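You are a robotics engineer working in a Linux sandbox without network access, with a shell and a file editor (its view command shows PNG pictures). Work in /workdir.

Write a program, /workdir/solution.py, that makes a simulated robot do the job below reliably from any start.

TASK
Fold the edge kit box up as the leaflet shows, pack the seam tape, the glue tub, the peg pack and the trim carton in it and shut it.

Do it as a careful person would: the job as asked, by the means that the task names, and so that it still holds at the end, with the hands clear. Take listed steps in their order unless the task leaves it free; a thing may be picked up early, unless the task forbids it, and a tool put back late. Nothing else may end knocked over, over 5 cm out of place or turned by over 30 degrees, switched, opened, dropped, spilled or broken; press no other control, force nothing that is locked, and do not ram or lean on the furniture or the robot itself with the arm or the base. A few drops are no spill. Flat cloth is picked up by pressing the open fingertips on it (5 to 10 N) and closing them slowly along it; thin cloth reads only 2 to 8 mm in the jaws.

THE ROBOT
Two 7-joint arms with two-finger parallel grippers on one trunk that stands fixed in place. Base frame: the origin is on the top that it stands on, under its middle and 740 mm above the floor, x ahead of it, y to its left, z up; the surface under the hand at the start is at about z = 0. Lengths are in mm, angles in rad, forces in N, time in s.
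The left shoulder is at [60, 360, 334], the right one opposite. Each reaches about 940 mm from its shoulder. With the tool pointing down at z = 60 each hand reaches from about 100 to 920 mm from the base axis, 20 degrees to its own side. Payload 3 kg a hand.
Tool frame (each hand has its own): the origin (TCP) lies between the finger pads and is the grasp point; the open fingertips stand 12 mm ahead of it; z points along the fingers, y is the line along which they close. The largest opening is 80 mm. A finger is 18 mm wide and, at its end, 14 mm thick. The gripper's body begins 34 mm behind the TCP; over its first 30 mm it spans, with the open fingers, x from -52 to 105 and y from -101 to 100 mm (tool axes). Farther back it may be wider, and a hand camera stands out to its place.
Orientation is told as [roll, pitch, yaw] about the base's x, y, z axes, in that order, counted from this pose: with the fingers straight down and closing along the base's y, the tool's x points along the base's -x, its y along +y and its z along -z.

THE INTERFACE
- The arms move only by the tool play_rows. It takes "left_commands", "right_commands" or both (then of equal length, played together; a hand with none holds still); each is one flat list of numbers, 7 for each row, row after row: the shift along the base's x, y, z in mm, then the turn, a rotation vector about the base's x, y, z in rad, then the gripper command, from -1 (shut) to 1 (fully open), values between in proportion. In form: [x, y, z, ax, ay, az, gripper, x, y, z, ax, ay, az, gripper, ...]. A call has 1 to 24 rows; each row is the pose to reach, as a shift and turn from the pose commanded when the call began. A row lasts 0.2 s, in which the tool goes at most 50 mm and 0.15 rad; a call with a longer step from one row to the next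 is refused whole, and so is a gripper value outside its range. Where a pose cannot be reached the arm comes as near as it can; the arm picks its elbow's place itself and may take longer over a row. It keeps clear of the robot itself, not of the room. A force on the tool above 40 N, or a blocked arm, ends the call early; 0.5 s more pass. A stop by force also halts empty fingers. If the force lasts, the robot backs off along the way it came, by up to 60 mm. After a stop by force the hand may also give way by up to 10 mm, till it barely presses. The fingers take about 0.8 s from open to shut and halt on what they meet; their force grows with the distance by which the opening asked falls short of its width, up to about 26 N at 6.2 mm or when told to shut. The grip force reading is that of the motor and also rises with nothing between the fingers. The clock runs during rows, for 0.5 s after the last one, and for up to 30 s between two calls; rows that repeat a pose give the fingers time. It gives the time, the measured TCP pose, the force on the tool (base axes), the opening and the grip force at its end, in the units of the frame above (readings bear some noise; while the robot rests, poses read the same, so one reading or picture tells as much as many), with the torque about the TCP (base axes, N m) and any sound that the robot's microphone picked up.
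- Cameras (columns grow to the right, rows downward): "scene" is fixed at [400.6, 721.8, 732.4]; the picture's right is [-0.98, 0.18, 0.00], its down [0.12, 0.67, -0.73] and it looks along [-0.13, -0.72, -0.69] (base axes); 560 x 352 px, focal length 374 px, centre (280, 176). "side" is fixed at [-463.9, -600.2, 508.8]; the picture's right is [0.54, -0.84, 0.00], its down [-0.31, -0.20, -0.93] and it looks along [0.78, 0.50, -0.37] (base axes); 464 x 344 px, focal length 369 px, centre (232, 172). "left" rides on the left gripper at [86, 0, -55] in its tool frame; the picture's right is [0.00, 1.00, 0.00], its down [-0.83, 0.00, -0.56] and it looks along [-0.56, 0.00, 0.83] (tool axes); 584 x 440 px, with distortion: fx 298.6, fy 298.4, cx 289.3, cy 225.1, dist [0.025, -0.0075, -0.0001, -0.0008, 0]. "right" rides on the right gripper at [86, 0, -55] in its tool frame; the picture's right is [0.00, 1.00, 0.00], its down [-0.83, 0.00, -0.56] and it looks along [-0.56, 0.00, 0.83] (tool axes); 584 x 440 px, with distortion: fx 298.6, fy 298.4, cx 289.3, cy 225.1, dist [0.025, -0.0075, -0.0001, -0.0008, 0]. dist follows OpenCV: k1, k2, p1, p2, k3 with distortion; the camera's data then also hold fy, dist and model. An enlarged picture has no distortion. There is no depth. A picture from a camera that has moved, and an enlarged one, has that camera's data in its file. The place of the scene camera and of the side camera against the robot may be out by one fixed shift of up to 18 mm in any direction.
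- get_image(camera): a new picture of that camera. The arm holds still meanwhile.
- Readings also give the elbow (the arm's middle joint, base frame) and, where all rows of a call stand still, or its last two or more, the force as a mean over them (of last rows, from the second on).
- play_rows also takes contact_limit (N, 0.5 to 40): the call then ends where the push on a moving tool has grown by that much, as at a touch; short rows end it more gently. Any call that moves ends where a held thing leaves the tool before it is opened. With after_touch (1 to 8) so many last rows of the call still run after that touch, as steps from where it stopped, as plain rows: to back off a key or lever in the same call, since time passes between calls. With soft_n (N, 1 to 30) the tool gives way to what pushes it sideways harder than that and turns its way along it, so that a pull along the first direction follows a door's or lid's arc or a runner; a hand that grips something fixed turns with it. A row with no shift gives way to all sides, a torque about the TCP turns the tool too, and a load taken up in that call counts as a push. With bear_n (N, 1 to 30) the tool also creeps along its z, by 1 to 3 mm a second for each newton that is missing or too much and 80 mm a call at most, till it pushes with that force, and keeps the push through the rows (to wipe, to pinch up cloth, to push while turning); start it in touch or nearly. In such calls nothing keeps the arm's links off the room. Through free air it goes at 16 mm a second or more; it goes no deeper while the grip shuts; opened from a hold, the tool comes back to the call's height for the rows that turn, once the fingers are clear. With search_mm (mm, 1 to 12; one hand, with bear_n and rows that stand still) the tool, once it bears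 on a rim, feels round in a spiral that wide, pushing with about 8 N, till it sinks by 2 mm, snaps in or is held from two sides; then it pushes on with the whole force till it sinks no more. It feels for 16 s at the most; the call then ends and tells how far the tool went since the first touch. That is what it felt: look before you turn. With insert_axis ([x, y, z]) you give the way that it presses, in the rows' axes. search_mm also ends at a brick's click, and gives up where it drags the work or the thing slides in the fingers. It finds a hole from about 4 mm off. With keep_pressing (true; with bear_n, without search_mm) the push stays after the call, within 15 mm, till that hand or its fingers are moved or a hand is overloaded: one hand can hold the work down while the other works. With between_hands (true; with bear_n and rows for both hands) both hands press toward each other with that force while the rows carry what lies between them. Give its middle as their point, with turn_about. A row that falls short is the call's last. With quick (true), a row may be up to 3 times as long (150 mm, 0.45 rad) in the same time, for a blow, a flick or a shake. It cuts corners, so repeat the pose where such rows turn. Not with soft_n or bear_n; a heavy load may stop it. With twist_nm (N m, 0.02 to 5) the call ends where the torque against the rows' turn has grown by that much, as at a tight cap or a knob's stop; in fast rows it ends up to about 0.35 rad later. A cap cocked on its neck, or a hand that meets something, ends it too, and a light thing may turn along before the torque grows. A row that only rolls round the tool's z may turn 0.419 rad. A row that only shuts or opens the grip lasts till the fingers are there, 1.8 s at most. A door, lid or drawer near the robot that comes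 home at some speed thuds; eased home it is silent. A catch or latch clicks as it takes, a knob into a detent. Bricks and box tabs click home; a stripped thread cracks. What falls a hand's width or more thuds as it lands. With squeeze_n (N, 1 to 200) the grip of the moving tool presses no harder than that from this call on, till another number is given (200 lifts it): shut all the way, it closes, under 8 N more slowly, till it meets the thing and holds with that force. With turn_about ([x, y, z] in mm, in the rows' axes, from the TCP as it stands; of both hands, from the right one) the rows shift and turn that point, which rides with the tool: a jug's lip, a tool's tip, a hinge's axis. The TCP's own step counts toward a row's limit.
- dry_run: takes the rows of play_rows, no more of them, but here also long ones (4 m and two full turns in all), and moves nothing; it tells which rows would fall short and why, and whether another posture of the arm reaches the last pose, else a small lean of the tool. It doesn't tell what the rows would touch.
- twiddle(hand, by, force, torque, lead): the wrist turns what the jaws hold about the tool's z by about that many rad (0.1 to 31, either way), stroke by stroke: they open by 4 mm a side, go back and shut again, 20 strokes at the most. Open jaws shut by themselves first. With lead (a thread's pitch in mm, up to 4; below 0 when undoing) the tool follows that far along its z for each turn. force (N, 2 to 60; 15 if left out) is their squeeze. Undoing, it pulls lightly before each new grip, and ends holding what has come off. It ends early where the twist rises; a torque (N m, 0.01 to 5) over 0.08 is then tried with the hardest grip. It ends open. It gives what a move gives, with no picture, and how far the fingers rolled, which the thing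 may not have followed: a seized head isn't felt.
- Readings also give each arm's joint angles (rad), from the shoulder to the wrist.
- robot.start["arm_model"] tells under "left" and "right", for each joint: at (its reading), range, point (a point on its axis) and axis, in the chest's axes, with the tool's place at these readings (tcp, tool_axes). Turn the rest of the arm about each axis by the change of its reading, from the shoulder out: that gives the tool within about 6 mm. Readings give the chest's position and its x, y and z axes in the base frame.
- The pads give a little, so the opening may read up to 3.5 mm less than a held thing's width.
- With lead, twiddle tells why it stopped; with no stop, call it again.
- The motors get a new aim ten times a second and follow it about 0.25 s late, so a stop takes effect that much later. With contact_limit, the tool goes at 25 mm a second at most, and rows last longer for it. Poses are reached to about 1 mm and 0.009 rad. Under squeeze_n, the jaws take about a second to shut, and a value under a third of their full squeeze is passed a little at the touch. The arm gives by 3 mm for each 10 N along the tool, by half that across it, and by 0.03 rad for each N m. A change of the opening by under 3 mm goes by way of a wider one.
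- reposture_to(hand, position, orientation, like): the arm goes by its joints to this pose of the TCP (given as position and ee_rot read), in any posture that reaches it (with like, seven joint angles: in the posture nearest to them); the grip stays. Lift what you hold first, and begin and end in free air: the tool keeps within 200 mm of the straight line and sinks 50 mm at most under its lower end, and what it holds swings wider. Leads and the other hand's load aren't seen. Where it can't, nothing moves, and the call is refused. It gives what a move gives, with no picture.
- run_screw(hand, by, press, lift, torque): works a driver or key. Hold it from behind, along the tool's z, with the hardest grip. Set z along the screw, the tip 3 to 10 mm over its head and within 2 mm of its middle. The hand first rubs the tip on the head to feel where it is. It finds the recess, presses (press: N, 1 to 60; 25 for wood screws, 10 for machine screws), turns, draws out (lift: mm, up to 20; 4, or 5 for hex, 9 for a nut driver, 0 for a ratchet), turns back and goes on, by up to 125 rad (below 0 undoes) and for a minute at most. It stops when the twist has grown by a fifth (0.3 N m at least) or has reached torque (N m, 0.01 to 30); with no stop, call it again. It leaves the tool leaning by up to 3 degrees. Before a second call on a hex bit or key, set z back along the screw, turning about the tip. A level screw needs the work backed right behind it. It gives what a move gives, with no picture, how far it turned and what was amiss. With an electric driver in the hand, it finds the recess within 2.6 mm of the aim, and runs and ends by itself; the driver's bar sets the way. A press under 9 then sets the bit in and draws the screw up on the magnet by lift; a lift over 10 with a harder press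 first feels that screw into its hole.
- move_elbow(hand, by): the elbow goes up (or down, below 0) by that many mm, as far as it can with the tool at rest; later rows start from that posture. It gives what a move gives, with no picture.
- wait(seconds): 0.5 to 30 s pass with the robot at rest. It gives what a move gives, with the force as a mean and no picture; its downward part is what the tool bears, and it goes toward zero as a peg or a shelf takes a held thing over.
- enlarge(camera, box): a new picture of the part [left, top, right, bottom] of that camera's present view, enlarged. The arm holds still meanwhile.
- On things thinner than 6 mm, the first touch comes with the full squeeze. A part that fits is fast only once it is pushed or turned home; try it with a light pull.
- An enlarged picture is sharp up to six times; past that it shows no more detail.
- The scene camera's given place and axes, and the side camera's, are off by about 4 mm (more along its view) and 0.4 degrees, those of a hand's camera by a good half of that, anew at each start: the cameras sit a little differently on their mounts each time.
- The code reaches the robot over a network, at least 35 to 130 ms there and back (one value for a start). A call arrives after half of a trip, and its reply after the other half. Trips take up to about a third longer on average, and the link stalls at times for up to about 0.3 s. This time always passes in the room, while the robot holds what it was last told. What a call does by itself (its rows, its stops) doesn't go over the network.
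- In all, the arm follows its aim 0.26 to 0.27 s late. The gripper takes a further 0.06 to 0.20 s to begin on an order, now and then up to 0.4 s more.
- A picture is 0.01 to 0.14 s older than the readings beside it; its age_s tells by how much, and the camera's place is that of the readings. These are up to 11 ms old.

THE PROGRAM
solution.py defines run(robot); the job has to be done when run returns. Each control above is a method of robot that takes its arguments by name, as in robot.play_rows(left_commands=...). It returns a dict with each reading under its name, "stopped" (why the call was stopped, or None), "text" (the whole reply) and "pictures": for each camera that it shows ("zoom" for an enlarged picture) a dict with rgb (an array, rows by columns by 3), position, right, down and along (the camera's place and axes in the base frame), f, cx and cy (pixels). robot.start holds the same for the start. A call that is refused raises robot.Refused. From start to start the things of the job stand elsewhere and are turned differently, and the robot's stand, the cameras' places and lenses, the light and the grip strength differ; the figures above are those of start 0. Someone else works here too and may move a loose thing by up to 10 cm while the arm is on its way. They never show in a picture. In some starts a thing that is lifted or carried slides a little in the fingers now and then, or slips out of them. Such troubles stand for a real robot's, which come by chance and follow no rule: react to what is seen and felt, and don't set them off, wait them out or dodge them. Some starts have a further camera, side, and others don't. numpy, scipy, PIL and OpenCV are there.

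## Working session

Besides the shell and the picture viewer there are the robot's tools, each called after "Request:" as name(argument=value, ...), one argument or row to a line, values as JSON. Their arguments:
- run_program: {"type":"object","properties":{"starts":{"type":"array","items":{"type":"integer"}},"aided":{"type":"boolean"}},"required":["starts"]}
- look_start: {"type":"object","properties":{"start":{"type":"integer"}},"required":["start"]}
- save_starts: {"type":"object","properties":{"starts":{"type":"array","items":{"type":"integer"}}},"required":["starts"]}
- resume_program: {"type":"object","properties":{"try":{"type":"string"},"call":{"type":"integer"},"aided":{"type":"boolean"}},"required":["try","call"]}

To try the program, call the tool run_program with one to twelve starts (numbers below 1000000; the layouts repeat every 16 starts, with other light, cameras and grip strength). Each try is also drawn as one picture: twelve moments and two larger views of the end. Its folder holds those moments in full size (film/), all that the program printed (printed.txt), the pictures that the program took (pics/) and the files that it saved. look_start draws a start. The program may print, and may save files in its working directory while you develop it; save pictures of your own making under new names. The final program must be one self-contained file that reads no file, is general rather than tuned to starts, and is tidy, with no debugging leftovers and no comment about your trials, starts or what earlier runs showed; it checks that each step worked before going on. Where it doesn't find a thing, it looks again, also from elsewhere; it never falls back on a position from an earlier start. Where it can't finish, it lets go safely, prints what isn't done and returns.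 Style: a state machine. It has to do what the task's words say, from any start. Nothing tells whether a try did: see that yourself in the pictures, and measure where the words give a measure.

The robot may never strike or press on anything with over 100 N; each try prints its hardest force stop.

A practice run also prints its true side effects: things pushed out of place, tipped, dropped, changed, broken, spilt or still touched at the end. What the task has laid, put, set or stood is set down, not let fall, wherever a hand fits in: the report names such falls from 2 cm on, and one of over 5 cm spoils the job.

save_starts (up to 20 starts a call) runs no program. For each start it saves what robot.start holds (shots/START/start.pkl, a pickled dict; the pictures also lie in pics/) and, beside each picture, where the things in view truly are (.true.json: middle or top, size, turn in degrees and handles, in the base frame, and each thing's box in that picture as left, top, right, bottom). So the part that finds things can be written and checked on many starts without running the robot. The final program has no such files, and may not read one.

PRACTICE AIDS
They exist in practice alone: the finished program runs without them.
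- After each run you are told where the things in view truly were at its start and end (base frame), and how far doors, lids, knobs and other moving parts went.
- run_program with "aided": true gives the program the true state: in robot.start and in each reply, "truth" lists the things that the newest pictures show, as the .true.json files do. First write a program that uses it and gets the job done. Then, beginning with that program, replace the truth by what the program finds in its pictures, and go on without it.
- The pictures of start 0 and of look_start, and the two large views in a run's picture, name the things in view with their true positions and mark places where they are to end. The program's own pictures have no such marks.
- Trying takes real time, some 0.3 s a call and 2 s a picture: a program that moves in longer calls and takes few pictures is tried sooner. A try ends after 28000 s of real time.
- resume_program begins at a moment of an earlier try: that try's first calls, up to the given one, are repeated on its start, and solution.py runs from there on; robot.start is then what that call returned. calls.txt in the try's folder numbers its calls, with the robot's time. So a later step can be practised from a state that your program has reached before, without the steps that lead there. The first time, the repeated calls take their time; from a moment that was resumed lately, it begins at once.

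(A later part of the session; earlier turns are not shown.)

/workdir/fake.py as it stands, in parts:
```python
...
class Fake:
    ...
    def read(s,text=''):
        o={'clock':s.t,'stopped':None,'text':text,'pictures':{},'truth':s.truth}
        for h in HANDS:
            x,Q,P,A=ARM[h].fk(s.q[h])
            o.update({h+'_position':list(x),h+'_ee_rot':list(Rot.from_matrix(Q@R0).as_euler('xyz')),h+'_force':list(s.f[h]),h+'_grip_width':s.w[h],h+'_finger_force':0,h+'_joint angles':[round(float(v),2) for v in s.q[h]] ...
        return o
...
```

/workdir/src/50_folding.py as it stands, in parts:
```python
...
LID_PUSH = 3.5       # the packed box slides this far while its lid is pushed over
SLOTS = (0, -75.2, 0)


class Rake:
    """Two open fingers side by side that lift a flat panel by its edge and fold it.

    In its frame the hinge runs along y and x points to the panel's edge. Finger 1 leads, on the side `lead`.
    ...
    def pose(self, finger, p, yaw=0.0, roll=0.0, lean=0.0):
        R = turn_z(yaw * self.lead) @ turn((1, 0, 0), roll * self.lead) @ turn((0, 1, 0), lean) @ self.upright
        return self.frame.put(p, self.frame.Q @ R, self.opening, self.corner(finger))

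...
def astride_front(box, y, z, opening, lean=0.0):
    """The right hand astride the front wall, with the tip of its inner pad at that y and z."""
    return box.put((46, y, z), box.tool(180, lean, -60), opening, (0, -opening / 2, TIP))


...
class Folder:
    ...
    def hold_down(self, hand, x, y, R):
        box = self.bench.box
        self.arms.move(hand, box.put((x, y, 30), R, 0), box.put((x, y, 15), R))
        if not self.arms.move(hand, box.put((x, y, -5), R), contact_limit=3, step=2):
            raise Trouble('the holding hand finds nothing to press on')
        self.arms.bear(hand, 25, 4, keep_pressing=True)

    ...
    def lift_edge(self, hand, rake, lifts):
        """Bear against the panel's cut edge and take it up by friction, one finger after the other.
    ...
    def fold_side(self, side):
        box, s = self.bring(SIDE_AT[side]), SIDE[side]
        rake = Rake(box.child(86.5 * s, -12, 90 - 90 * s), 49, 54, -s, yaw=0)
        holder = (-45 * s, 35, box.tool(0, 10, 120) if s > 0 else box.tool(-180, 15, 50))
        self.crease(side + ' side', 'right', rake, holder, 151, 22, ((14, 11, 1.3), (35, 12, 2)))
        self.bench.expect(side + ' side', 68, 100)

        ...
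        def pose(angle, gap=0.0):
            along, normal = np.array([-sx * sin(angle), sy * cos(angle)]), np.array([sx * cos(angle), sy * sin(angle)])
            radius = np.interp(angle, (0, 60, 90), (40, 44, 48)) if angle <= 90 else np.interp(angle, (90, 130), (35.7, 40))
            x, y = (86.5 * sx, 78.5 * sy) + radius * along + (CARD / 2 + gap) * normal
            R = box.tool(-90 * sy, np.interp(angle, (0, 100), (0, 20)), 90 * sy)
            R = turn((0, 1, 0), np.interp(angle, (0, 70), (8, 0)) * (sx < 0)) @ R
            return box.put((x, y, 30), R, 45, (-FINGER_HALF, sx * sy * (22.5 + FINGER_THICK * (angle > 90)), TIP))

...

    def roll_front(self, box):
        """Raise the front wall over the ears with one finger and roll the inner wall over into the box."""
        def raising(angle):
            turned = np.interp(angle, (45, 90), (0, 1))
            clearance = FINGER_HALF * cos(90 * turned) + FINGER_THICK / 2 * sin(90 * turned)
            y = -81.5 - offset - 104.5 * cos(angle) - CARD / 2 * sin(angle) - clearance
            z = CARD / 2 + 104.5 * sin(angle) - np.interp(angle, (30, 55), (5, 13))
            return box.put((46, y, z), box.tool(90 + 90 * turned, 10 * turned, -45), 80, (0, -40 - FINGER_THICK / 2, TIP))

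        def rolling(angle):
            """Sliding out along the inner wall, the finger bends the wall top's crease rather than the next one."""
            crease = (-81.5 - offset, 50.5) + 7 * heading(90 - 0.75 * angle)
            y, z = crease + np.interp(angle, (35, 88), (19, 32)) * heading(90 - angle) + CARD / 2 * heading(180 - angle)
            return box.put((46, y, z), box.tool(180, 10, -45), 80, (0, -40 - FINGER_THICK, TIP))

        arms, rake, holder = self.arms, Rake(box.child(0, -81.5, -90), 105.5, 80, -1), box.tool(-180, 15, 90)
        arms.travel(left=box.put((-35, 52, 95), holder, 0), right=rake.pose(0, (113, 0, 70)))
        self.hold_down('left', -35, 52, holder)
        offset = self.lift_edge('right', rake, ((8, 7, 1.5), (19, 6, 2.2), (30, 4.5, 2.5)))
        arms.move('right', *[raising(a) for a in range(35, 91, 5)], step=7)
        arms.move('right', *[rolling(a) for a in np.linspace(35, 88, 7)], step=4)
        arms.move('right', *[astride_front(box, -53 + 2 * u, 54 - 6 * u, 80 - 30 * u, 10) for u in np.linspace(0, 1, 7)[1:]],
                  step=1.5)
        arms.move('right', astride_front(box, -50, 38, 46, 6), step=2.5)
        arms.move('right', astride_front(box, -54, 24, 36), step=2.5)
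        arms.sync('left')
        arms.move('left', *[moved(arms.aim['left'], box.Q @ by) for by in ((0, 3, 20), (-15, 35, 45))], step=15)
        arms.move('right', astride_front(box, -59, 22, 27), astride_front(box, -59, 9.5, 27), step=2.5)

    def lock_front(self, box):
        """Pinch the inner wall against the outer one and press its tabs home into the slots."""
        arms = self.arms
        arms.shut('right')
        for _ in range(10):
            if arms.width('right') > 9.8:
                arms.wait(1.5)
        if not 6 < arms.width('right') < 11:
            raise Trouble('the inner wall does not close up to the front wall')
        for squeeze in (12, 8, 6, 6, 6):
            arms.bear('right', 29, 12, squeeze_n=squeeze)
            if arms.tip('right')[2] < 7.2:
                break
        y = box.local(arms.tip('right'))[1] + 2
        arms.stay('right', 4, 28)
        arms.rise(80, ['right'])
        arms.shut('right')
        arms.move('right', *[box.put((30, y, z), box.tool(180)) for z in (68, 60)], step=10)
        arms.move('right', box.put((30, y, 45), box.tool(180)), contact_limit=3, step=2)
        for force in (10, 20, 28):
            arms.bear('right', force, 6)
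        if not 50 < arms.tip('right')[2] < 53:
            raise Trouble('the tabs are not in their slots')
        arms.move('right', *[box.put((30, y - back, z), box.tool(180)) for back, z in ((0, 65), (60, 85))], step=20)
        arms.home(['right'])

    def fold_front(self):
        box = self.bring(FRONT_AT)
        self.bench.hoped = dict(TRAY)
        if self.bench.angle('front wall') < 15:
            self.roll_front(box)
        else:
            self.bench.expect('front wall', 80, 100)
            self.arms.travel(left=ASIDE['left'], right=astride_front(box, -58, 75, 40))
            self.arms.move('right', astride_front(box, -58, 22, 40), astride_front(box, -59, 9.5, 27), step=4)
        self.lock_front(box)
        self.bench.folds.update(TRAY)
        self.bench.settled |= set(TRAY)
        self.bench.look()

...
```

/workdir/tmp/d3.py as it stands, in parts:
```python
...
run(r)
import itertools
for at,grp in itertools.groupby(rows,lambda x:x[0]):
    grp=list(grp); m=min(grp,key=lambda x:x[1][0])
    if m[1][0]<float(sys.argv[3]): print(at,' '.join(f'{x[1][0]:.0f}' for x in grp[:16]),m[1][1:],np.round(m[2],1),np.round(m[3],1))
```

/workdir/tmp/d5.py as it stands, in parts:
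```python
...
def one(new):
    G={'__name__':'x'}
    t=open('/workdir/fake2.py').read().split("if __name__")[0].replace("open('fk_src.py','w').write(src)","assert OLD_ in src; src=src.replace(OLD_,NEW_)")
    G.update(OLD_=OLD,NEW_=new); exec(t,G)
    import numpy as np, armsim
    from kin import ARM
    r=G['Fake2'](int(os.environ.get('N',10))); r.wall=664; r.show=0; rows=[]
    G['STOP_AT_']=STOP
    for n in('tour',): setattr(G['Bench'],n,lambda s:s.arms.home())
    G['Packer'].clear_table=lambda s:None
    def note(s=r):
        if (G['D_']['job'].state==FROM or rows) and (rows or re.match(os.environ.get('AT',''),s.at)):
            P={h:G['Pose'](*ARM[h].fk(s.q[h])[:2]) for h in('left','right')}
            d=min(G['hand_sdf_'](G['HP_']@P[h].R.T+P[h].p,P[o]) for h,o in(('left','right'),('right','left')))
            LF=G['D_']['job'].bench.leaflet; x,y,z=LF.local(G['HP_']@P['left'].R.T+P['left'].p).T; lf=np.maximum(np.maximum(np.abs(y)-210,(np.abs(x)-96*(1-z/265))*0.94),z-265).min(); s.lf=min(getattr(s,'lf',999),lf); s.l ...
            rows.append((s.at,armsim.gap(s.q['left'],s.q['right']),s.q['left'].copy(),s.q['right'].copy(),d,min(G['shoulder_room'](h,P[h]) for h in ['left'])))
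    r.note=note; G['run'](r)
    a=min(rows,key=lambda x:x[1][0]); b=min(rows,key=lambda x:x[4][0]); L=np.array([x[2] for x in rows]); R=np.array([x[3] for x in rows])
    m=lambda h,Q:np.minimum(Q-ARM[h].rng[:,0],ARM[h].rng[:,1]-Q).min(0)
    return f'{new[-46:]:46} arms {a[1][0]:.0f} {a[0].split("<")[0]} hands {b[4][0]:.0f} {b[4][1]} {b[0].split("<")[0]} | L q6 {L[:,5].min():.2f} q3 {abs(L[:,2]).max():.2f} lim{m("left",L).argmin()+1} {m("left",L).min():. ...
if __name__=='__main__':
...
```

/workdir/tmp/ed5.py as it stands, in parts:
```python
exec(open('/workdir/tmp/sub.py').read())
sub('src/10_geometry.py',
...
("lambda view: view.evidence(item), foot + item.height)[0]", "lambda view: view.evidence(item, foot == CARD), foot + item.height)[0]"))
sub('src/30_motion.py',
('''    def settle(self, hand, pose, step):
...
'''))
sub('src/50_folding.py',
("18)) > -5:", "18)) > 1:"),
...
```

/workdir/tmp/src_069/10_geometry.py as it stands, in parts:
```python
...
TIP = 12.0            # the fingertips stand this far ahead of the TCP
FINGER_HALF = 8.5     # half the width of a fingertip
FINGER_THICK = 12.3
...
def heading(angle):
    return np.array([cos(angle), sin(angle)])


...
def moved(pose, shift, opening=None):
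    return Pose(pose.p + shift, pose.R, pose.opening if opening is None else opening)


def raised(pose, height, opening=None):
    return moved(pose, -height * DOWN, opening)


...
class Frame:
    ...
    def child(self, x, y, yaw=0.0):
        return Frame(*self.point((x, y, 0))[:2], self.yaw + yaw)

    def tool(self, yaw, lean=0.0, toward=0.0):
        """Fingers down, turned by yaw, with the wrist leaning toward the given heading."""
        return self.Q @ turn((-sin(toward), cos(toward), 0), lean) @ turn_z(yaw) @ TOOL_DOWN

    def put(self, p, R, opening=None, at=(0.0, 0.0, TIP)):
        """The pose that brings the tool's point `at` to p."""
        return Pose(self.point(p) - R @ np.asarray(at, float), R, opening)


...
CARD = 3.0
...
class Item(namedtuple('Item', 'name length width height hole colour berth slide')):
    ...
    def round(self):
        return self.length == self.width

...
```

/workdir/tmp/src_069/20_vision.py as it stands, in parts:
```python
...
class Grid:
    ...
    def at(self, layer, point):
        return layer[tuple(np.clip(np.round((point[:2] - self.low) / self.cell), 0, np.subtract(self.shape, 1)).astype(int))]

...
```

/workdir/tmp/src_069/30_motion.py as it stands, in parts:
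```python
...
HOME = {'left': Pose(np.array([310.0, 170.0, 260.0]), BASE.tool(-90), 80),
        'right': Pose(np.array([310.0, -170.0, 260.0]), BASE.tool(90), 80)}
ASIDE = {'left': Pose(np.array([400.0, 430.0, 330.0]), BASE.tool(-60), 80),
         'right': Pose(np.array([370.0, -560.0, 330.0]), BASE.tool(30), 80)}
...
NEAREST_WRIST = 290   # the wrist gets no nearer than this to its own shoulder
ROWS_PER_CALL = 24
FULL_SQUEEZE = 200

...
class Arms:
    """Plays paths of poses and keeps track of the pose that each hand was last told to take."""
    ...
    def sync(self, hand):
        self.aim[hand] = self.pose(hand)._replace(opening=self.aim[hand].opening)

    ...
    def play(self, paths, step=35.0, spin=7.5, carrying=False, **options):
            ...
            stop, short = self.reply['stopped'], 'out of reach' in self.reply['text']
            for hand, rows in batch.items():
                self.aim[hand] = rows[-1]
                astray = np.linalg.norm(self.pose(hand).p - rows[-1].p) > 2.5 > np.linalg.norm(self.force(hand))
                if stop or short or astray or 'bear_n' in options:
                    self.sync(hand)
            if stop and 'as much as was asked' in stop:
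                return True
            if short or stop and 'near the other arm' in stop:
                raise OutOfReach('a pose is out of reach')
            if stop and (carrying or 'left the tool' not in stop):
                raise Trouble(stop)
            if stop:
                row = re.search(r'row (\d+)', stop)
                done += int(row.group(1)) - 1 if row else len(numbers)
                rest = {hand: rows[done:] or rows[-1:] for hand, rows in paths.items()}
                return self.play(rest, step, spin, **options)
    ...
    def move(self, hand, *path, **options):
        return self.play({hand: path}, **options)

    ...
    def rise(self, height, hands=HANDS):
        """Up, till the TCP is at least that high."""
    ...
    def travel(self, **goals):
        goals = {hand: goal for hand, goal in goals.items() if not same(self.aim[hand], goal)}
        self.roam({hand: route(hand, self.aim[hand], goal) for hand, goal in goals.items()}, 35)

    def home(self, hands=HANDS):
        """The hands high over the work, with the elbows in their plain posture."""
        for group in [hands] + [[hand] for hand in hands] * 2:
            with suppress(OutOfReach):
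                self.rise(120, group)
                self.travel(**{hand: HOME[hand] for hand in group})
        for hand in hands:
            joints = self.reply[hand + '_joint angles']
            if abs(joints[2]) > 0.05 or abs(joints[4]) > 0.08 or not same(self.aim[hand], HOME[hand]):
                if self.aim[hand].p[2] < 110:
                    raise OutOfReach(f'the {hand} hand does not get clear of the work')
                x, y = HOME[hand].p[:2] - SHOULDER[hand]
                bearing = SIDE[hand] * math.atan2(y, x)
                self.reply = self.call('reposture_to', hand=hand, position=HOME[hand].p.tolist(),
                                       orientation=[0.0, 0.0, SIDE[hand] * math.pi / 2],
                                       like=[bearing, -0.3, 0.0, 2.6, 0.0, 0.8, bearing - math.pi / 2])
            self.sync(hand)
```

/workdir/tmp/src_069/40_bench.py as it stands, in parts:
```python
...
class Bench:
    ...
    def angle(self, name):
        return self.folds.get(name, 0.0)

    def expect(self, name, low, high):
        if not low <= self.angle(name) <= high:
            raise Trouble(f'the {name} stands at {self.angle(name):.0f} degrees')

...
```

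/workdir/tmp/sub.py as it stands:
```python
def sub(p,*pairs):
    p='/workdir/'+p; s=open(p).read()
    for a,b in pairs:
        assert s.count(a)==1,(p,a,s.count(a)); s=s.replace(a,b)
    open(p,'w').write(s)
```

```bash
cd /workdir && python3 - <<'EOF'
exec(open('/workdir/tmp/sub.py').read())
sub('src/50_folding.py',
("holder = (-45 * s, 35, box.tool(0, 10, 120) if s > 0 else box.tool(-180, 15, 50))","holder = (-50 * s, 35, box.tool(0, 11, 125) if s > 0 else box.tool(-158, 19, 52))"),
("""        arms.move('left', *[moved(arms.aim['left'], box.Q @ by) for by in ((0, 3, 20), (-15, 35, 45))], step=15)
""","""        arms.move('left', raised(arms.aim['left'], 20), box.put((-30, 105, 45), box.tool(-180, 5, 90)), step=15)
"""))
sub('src/30_motion.py',
("if short or stop and 'near the other arm' in stop:","if short or stop and 'arm near the' in stop:"),
("""                self.rise(120, group)
                self.travel(**{hand: HOME[hand] for hand in group})
""","""                self.rise(120, group)
            with suppress(OutOfReach):
                self.travel(**{hand: HOME[hand] for hand in group if self.aim[hand].p[2] > CLEAR_HEIGHT})
"""),
("if self.aim[hand].p[2] < 110:","if self.aim[hand].p[2] < CLEAR_HEIGHT:"),
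("ROWS_PER_CALL = 24\n","CLEAR_HEIGHT = 90     # with its TCP this high a hand passes over the walls\nROWS_PER_CALL = 24\n"))
s=open('tmp/d5.py').read()
s=s.replace("    return f'{new[-46:]:46}","    import itertools\n    if os.environ.get('STEPS'):\n        for at,g in itertools.groupby(rows,lambda x:x[0]):\n            g=list(g); w=min(g,key=lambda x:x[1][0])\n            if w[1][0]<int(os.environ['STEPS']): print('    ',at.split('<')[0],f'{w[1][0]:.0f}',*w[1][1:],f'h{min(x[4][0] for x in g):.0f}',np.round(w[2],1),np.round(w[3],1))\n    if os.environ.get('STEPS'): print([(v[2],round(v[0])) for k,v in r.marks.items() if k[1]=='reach'])\n    return f'{new[-46:]:46}")
open('tmp/d5.py','w').write(s)
EOF
grep -h "arm near\|blocked" runs/069*/log.txt | sed -e 's/.*STOP//' | cut -c1-120 | sort | uniq -c | sort -rn | head -5
STEPS=30 AT=roll_front python3 tmp/d5.py 'roll and lock the front wall' 'turn in the back ears' 'box.tool(-180, 15, 90)' 'box.tool(-180, 8, 90)'
```

```text
      2 *** TROUBLE in recovery: stopped in row 2 (left hand): the arm was blocked (arm near the robot's body); the commanded po
      2  stopped in row 2 (left hand): the arm was blocked (arm near the robot's body); the commanded pose is now the measured o
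      2  stopped in row 2 (left hand): the arm was blocked (arm near the other arm); the commanded pose is now the measured one
      1 *** TROUBLE in roll and lock the front wall: stopped in row 7 (left hand): the arm was blocked (arm near the robot's bod
      1 *** TROUBLE in recovery: stopped in row 3 (left hand): the arm was blocked (arm near the robot's body); the commanded po
     roll_front:21 20 l7 bulge h29 [ 1.2  0.4 -0.1  2.8 -0.2 -0.2 -1.4] [ 0.8  0.3  0.   2.6  0.5  0.3 -3.3]
     roll_front:23 7 l7 bulge h21 [ 1.2  0.4 -0.1  2.8 -0.2 -0.2 -1.4] [ 0.8  0.3 -0.   2.6  0.4  0.3 -3.2]
     roll_front:24 -2 l67 bulge h13 [ 1.2  0.4 -0.1  2.8 -0.2 -0.2 -1.4] [ 1.   0.3 -0.1  2.6  0.3  0.2 -3. ]
     roll_front:26 -5 l67 bulge h12 [ 1.2  0.3 -0.1  2.8 -0.2 -0.1 -1.4] [ 1.   0.3 -0.1  2.6  0.3  0.2 -3. ]
[('look:2<fold_front_ear:6', -41)]
     roll_front:20 4 l6 bulge h40 [ 0.7  0.4  0.2  2.5 -2.3  0.1  0.5] [ 0.8  0.2 -0.   2.6  0.4  0.4 -3.2]
     roll_front:21 -7 l6 bulge h35 [ 0.7  0.4  0.2  2.5 -2.3  0.1  0.5] [ 0.8  0.3  0.   2.6  0.5  0.3 -3.3]
     roll_front:23 -9 l6 bulge h30 [ 0.7  0.4  0.2  2.5 -2.3  0.1  0.5] [ 0.8  0.3  0.   2.6  0.4  0.3 -3.2]
     roll_front:24 -6 l6 bulge h20 [ 0.7  0.4  0.2  2.5 -2.3  0.1  0.5] [ 0.9  0.3 -0.1  2.6  0.3  0.2 -3.1]
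     roll_front:26 6 l6 bulge h19 [ 0.8  0.4  0.2  2.5 -2.3  0.   0.5] [ 1.   0.3 -0.1  2.6  0.3  0.2 -3. ]
[('look:2<fold_front_ear:6', -41), ('look:2<fold_front:12', -255)]
box.tool(-180, 15, 90)                         arms -9 roll_front:23 hands 19 body roll_front:26 | L q6 -0.58 q3 2.54 lim6 0.00 room -28 | R q6 -0.03 lim4 0.10 err 255 leaf 102 low 23
box.tool(-180, 8, 90)                          arms -5 roll_front:26 hands 12 body roll_front:26 | L q6 -0.17 q3 0.14 lim4 0.02 room 16 | R q6 -0.03 lim4 0.10 err 41 leaf 119 low 36/workdir/armsim.py:14: RuntimeWarning: divide by zero encountered in scalar divide
  dq*=min(1,0.1/np.abs(dq).max()); q=np.clip(q+dq,lo,hi)
```

```bash
cd /workdir && sed -i "s/print('    ',at.split/print('    ',new[-14:],at.split/" tmp/d5.py && STEPS=22 AT=roll_front python3 tmp/d5.py 'roll and lock the front wall' 'turn in the back ears' 'box.put((-30, 105, 45), box.tool(-180, 5, 90))' 'box.put((-35, 52, 95), holder)' 'box.put((-40, 62, 50), holder)' 'box.put((-38, 65, 60), box.tool(-180, 10, 90))' 2>&1 | grep -v "roll_front:2[0134]" | cut -c1-190
```

```text
     , 95), holder) roll_front:26 -20 hand l6 h19 [ 1.   0.  -0.1  2.9 -0.8 -0.1 -0.9] [ 1.   0.3 -0.1  2.6  0.3  0.2 -3. ]
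     , 95), holder) roll_front:27 -33 hand l6 h26 [ 1.   0.  -0.1  2.9 -0.8 -0.1 -0.9] [ 1.   0.4 -0.1  2.6  0.3  0.1 -3. ]
     , 95), holder) lock_front:3 -33 hand l6 h26 [ 1.   0.  -0.1  2.9 -0.8 -0.1 -0.9] [ 1.   0.4 -0.1  2.6  0.3  0.1 -3. ]
     , 95), holder) lock_front:10 -33 hand l6 h26 [ 1.   0.  -0.1  2.9 -0.8 -0.1 -0.9] [ 1.   0.4 -0.1  2.6  0.3  0.1 -3. ]
     , 95), holder) lock_front:14 -33 hand l6 h26 [ 1.   0.  -0.1  2.9 -0.8 -0.1 -0.9] [ 1.   0.4 -0.1  2.6  0.3  0.1 -3. ]
     , 95), holder) lock_front:15 -14 hand l6 h20 [ 1.   0.  -0.1  2.9 -0.8 -0.1 -0.9] [ 1.   0.3 -0.2  2.6  0.2  0.2 -3. ]
     , 95), holder) lock_front:17 20 hand l6 h14 [ 1.   0.  -0.1  2.9 -0.8 -0.1 -0.9] [ 1.1  0.2 -0.2  2.7  0.2  0.3 -2.9]
     , 95), holder) lock_front:18 12 hand l6 h14 [ 1.   0.  -0.1  2.9 -0.8 -0.1 -0.9] [ 1.1  0.2 -0.2  2.7  0.2  0.2 -2.9]
     , 95), holder) lock_front:20 12 hand l6 h14 [ 1.   0.  -0.1  2.9 -0.8 -0.1 -0.9] [ 1.1  0.2 -0.2  2.7  0.2  0.2 -2.9]
[('look:2<fold_front_ear:6', -41)]
/workdir/armsim.py:14: RuntimeWarning: divide by zero encountered in scalar divide
  dq*=min(1,0.1/np.abs(dq).max()); q=np.clip(q+dq,lo,hi)
     (-180, 5, 90)) roll_front:26 6 l6 bulge h19 [ 0.8  0.4  0.2  2.5 -2.3  0.   0.5] [ 1.   0.3 -0.1  2.6  0.3  0.2 -3. ]
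[('look:2<fold_front_ear:6', -41), ('look:2<fold_front:12', -255)]
box.put((-35, 52, 95), holder)                 arms -33 roll_front:27 hands 14 mid lock_front:17 | L q6 -0.12 q3 0.41 lim4 0.04 room 23 | R q6 -0.03 lim4 0.10 err 41 leaf 119 low 23
     , 50), holder) roll_front:26 6 l6 bulge h19 [ 0.8  0.4  0.2  2.5 -2.3  0.   0.5] [ 1.   0.3 -0.1  2.6  0.3  0.2 -3. ]
     , 50), holder) roll_front:27 10 hand l6 h30 [ 0.9  0.3  0.   2.6 -2.1 -0.   0.4] [ 1.   0.4 -0.1  2.6  0.3  0.1 -3. ]
     , 50), holder) lock_front:3 10 hand l6 h30 [ 0.9  0.3  0.   2.6 -2.1 -0.   0.4] [ 1.   0.4 -0.1  2.6  0.3  0.1 -3. ]
     , 50), holder) lock_front:10 10 hand l6 h30 [ 0.9  0.3  0.   2.6 -2.1 -0.   0.4] [ 1.   0.4 -0.1  2.6  0.3  0.1 -3. ]
     , 50), holder) lock_front:14 10 hand l6 h30 [ 0.9  0.3  0.   2.6 -2.1 -0.   0.4] [ 1.   0.4 -0.1  2.6  0.3  0.1 -3. ]
[('look:2<fold_front_ear:6', -41)]
/workdir/armsim.py:14: RuntimeWarning: divide by zero encountered in scalar divide
  dq*=min(1,0.1/np.abs(dq).max()); q=np.clip(q+dq,lo,hi)
     -180, 10, 90)) roll_front:26 6 l6 bulge h19 [ 0.8  0.4  0.2  2.5 -2.3  0.   0.5] [ 1.   0.3 -0.1  2.6  0.3  0.2 -3. ]
     -180, 10, 90)) roll_front:27 3 hand l6 h28 [ 1.8  0.4 -0.9  2.5 -2.  -0.4  0.3] [ 1.   0.4 -0.1  2.6  0.3  0.1 -3. ]
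     -180, 10, 90)) lock_front:3 3 hand l6 h28 [ 1.8  0.4 -0.9  2.5 -2.  -0.4  0.3] [ 1.   0.4 -0.1  2.6  0.3  0.1 -3. ]
     -180, 10, 90)) lock_front:10 3 hand l6 h28 [ 1.8  0.4 -0.9  2.5 -2.  -0.4  0.3] [ 1.   0.4 -0.1  2.6  0.3  0.1 -3. ]
     -180, 10, 90)) lock_front:14 3 hand l6 h28 [ 1.8  0.4 -0.9  2.5 -2.  -0.4  0.3] [ 1.   0.4 -0.1  2.6  0.3  0.1 -3. ]
     -180, 10, 90)) lock_front:15 13 l7 bulge h28 [ 1.8  0.4 -0.9  2.5 -2.  -0.4  0.3] [ 1.   0.3 -0.2  2.6  0.2  0.2 -3. ]
[('look:2<fold_front_ear:6', -41), ('look:2<fold_front:12', -272)]
```

```bash
cd /workdir && python3 - <<'EOF'
import re
s=open('src/50_folding.py').read()
a=s.index("    def roll_front(self, box):"); b=s.index("    def lock_front(self, box):")
old=s[a:b]
open('tmp/old_roll.py','w').write(old)
new='''    def roll_front(self, box):
        """Raise the front wall over the ears with one finger and roll the inner wall over into the box.

        The wall top's crease is bent first, while the ears are not yet in its way.
        """
        def bending(wall, top, turned, gap=0.0):
            last = wall + top + 10
            y, z = ((-81.5 - gap, CARD / 2) + 49 * heading(180 - wall) + 6.9 * heading(180 - wall - top)
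                    + 49.8 * heading(180 - last) + CARD / 2 * heading(270 - last)
                    - np.interp(last, (45, 130), (4, 7)) * heading(180 - max(last, 90)))
            R = box.tool(90 + 90 * turned, 10 * turned, -45)
            return box.put((46, y, z), R, 80, (-FINGER_HALF, -40 - FINGER_THICK, TIP))

        arms, bench, holder = self.arms, self.bench, box.tool(-180, 15, 90)
        wall, top = bench.angle('front wall'), bench.angle('wall top') + bench.angle('inner wall') - 10
        rake = Rake(box.child(-6.3, -81.5, -90), 105.5, 80, -1)
        start = rake.pose(0, (113, 0, 70)) if wall < 15 else raised(bending(wall, top, 0.5, 25), 20)
        arms.travel(left=box.put((-35, 52, 75), holder, 0), right=start)
        self.hold_down('left', -35, 52, holder)
        if wall < 15:
            gap, stages = 2.5 + self.lift_edge('right', rake, ((8, 7, 1.5), (19, 6, 2.2), (30, 4.5, 2.5))), ROLL
        else:
            gap, stages = 0.0, [(wall, top, 0.5)] + [stage for stage in ROLL if stage[0] > max(60, wall + 10)]
            arms.move('right', bending(wall, top, 0.5, 15), step=10)
        arms.move('right', *[bending(*stage, gap) for stage in stages], step=4.5, spin=5)
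        arms.move('right', *[astride_front(box, -49 - u, 52 - 4 * u, 80 - 30 * u, 10) for u in np.linspace(0, 1, 7)[1:]],
                  step=1.5)
        arms.move('right', astride_front(box, -50, 38, 46, 6), step=2.5)
        arms.move('right', astride_front(box, -54, 24, 36), step=2.5)
        arms.sync('left')
        arms.move('left', *[moved(arms.aim['left'], box.Q @ by) for by in ((0, 3, 20), (-15, 35, 45))], step=15)
        arms.move('right', astride_front(box, -59, 22, 27), astride_front(box, -59, 9.5, 27), step=2.5)

'''
s=s[:a]+new+s[b:]
s=s.replace("""SLOTS = (0, -75.2, 0)
""","""SLOTS = (0, -75.2, 0)

# The stages of rolling the front wall: its angle, that of the wall top, and how much of its quarter turn the hand has done.
ROLL = ((22, 14, 0), (25, 30, 0), (30, 45, 0), (35, 54, 0), (44, 62, 0.15), (54, 67, 0.35), (63, 70, 0.55), (72, 70, 0.75),
        (80, 72, 1), (83, 80, 1), (85, 87, 1))
""")
s=s.replace("""        if self.bench.angle('front wall') < 15:
            self.roll_front(box)
        else:
            self.bench.expect('front wall', 80, 100)
            self.arms.travel(left=ASIDE['left'], right=astride_front(box, -58, 75, 40))
            self.arms.move('right', astride_front(box, -58, 22, 40), astride_front(box, -59, 9.5, 27), step=4)
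""","""        if sum(map(self.bench.angle, ('front wall', 'wall top', 'inner wall'))) < 170:
            self.roll_front(box)
        else:
            self.arms.travel(left=ASIDE['left'], right=astride_front(box, -52, 75, 56))
            self.arms.move('right', *[astride_front(box, *stage) for stage in ((-52, 44, 56), (-52, 36, 44), (-54, 24, 36),
                                                                               (-59, 22, 27), (-59, 9.5, 27))], step=2.5)
""")
open('src/50_folding.py','w').write(s)
EOF
grep -n "arms.move('left', raised(arms.aim" src/50_folding.py; STEPS=8 AT=roll_front python3 tmp/d5.py 'roll and lock the front wall' 'turn in the back ears' 'box.tool(-180, 15, 90)' 2>&1 | cut -c1-190;  AT=crease python3 tmp/d5.py 'fold up the left side' 'fold up the right side' 'box.tool(-158, 19, 52)'; AT=crease python3 tmp/d5.py 'fold up the right side' 'turn in the right front ear' 'box.tool(0, 11, 125)'
```

```text
[('look:2<fold_front_ear:6', -41)]
box.tool(-180, 15, 90)                         arms 21 roll_front:31 hands 20 cam roll_front:28 | L q6 -0.39 q3 0.50 lim4 0.01 room -0 | R q6 -0.04 lim4 0.09 err 41 leaf 119 low 23
box.tool(-158, 19, 52)                         arms 29 look:2 hands 20 small crease:12 | L q6 0.37 q3 0.24 lim4 0.15 room 54 | R q6 -0.17 lim4 0.01 err 0 leaf 16 low 25
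box.tool(0, 11, 125)                           arms 16 look:2 hands 11 mid crease:12 | L q6 -0.23 q3 0.67 lim7 0.00 room 39 | R q6 0.19 lim4 0.15 err 0 leaf 119 low 32
```

```bash
cd /workdir && python3 - <<'EOF'
exec(open('/workdir/tmp/sub.py').read())
sub('src/50_folding.py',
("box.put((46, y, z), box.tool(180, lean, -60), opening, (0, -opening / 2, TIP))","box.put((54.5, y, z), box.tool(180, lean, -60), opening, (0, -opening / 2, TIP))"),
("R = box.tool(90 + 90 * turned, 10 * turned, -45)","R = box.tool(90 + 90 * turned, 10 * turned, -60)"),
("astride_front(box, -49 - u, 52 - 4 * u, 80 - 30 * u, 10)","astride_front(box, -48.5 - u, 49 - 2 * u, 80 - 30 * u, 10)"))
EOF
cat > tmp/o3.py <<'EOF'
TRIES = 3
STOP_AT_ = 'turn in the back ears'
plain_move_ = Arms.move
def move_(self, hand, *path, **o):
    if o.get('spin') == 5 and len(path) > 8:
        for part in (path[:4], path[4:7], path[7:9], path[9:]):
            r = plain_move_(self, hand, *part, **o)
        return r
    return plain_move_(self, hand, *path, **o)
Arms.move = move_
EOF
./build.sh dev tmp/o3.py; STOP='turn in the back ears' python3 fake2.py 10 4 8 12 5 | grep -v "^ *File" | cut -c1-150 | grep -v "|clear"
```

```text
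1973 solution.py
## layout 10
   t 531 seam tape(484.0,-212.0,90.0) glue tub(432.0,-308.0,90.0) peg pack(508.0,-292.0,90.0) trim carton(496.0,-136.0,90.0)
   feet 2 left[30, 0] @ hold_side:5<fold_front_ear:1 |turn in the left front ear
   reach -41  @ look:2<fold_front_ear:6 |turn in the left front ear
## layout 4
   t 523 seam tape(500.0,-76.0,90.0) glue tub(464.0,-256.0,90.0) peg pack(540.0,-240.0,90.0) trim carton(496.0,-152.0,90.0)
   feet 2 left[30, 0] @ hold_side:5<fold_front_ear:1 |turn in the left front ear
   reach -41  @ look:2<fold_front_ear:6 |turn in the left front ear
## layout 8
   t 558 seam tape(440.0,-304.0,90.0) glue tub(480.0,-216.0,90.0) peg pack(520.0,-292.0,90.0) trim carton(496.0,-144.0,90.0)
   feet 2 left[30, 0] @ hold_side:5<fold_front_ear:1 |turn in the left front ear
   reach -41  @ look:2<fold_front_ear:6 |turn in the left front ear
## layout 12
   t 502 seam tape(440.0,-304.0,90.0) glue tub(568.0,-220.0,90.0) peg pack(488.0,-204.0,90.0) trim carton(520.0,-292.0,90.0)
   feet 2 left[30, 0] @ hold_side:5<fold_front_ear:1 |turn in the left front ear
   reach -41  @ look:2<fold_front_ear:6 |turn in the left front ear
## layout 5
   t 506 seam tape(500.0,-164.0,90.0) glue tub(588.0,-172.0,90.0) peg pack(472.0,-244.0,90.0) trim carton(548.0,-244.0,90.0)
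   feet 2 left[30, 0] @ hold_side:5<fold_front_ear:1 |turn in the left front ear
   reach -41  @ look:2<fold_front_ear:6 |turn in the left front ear
```

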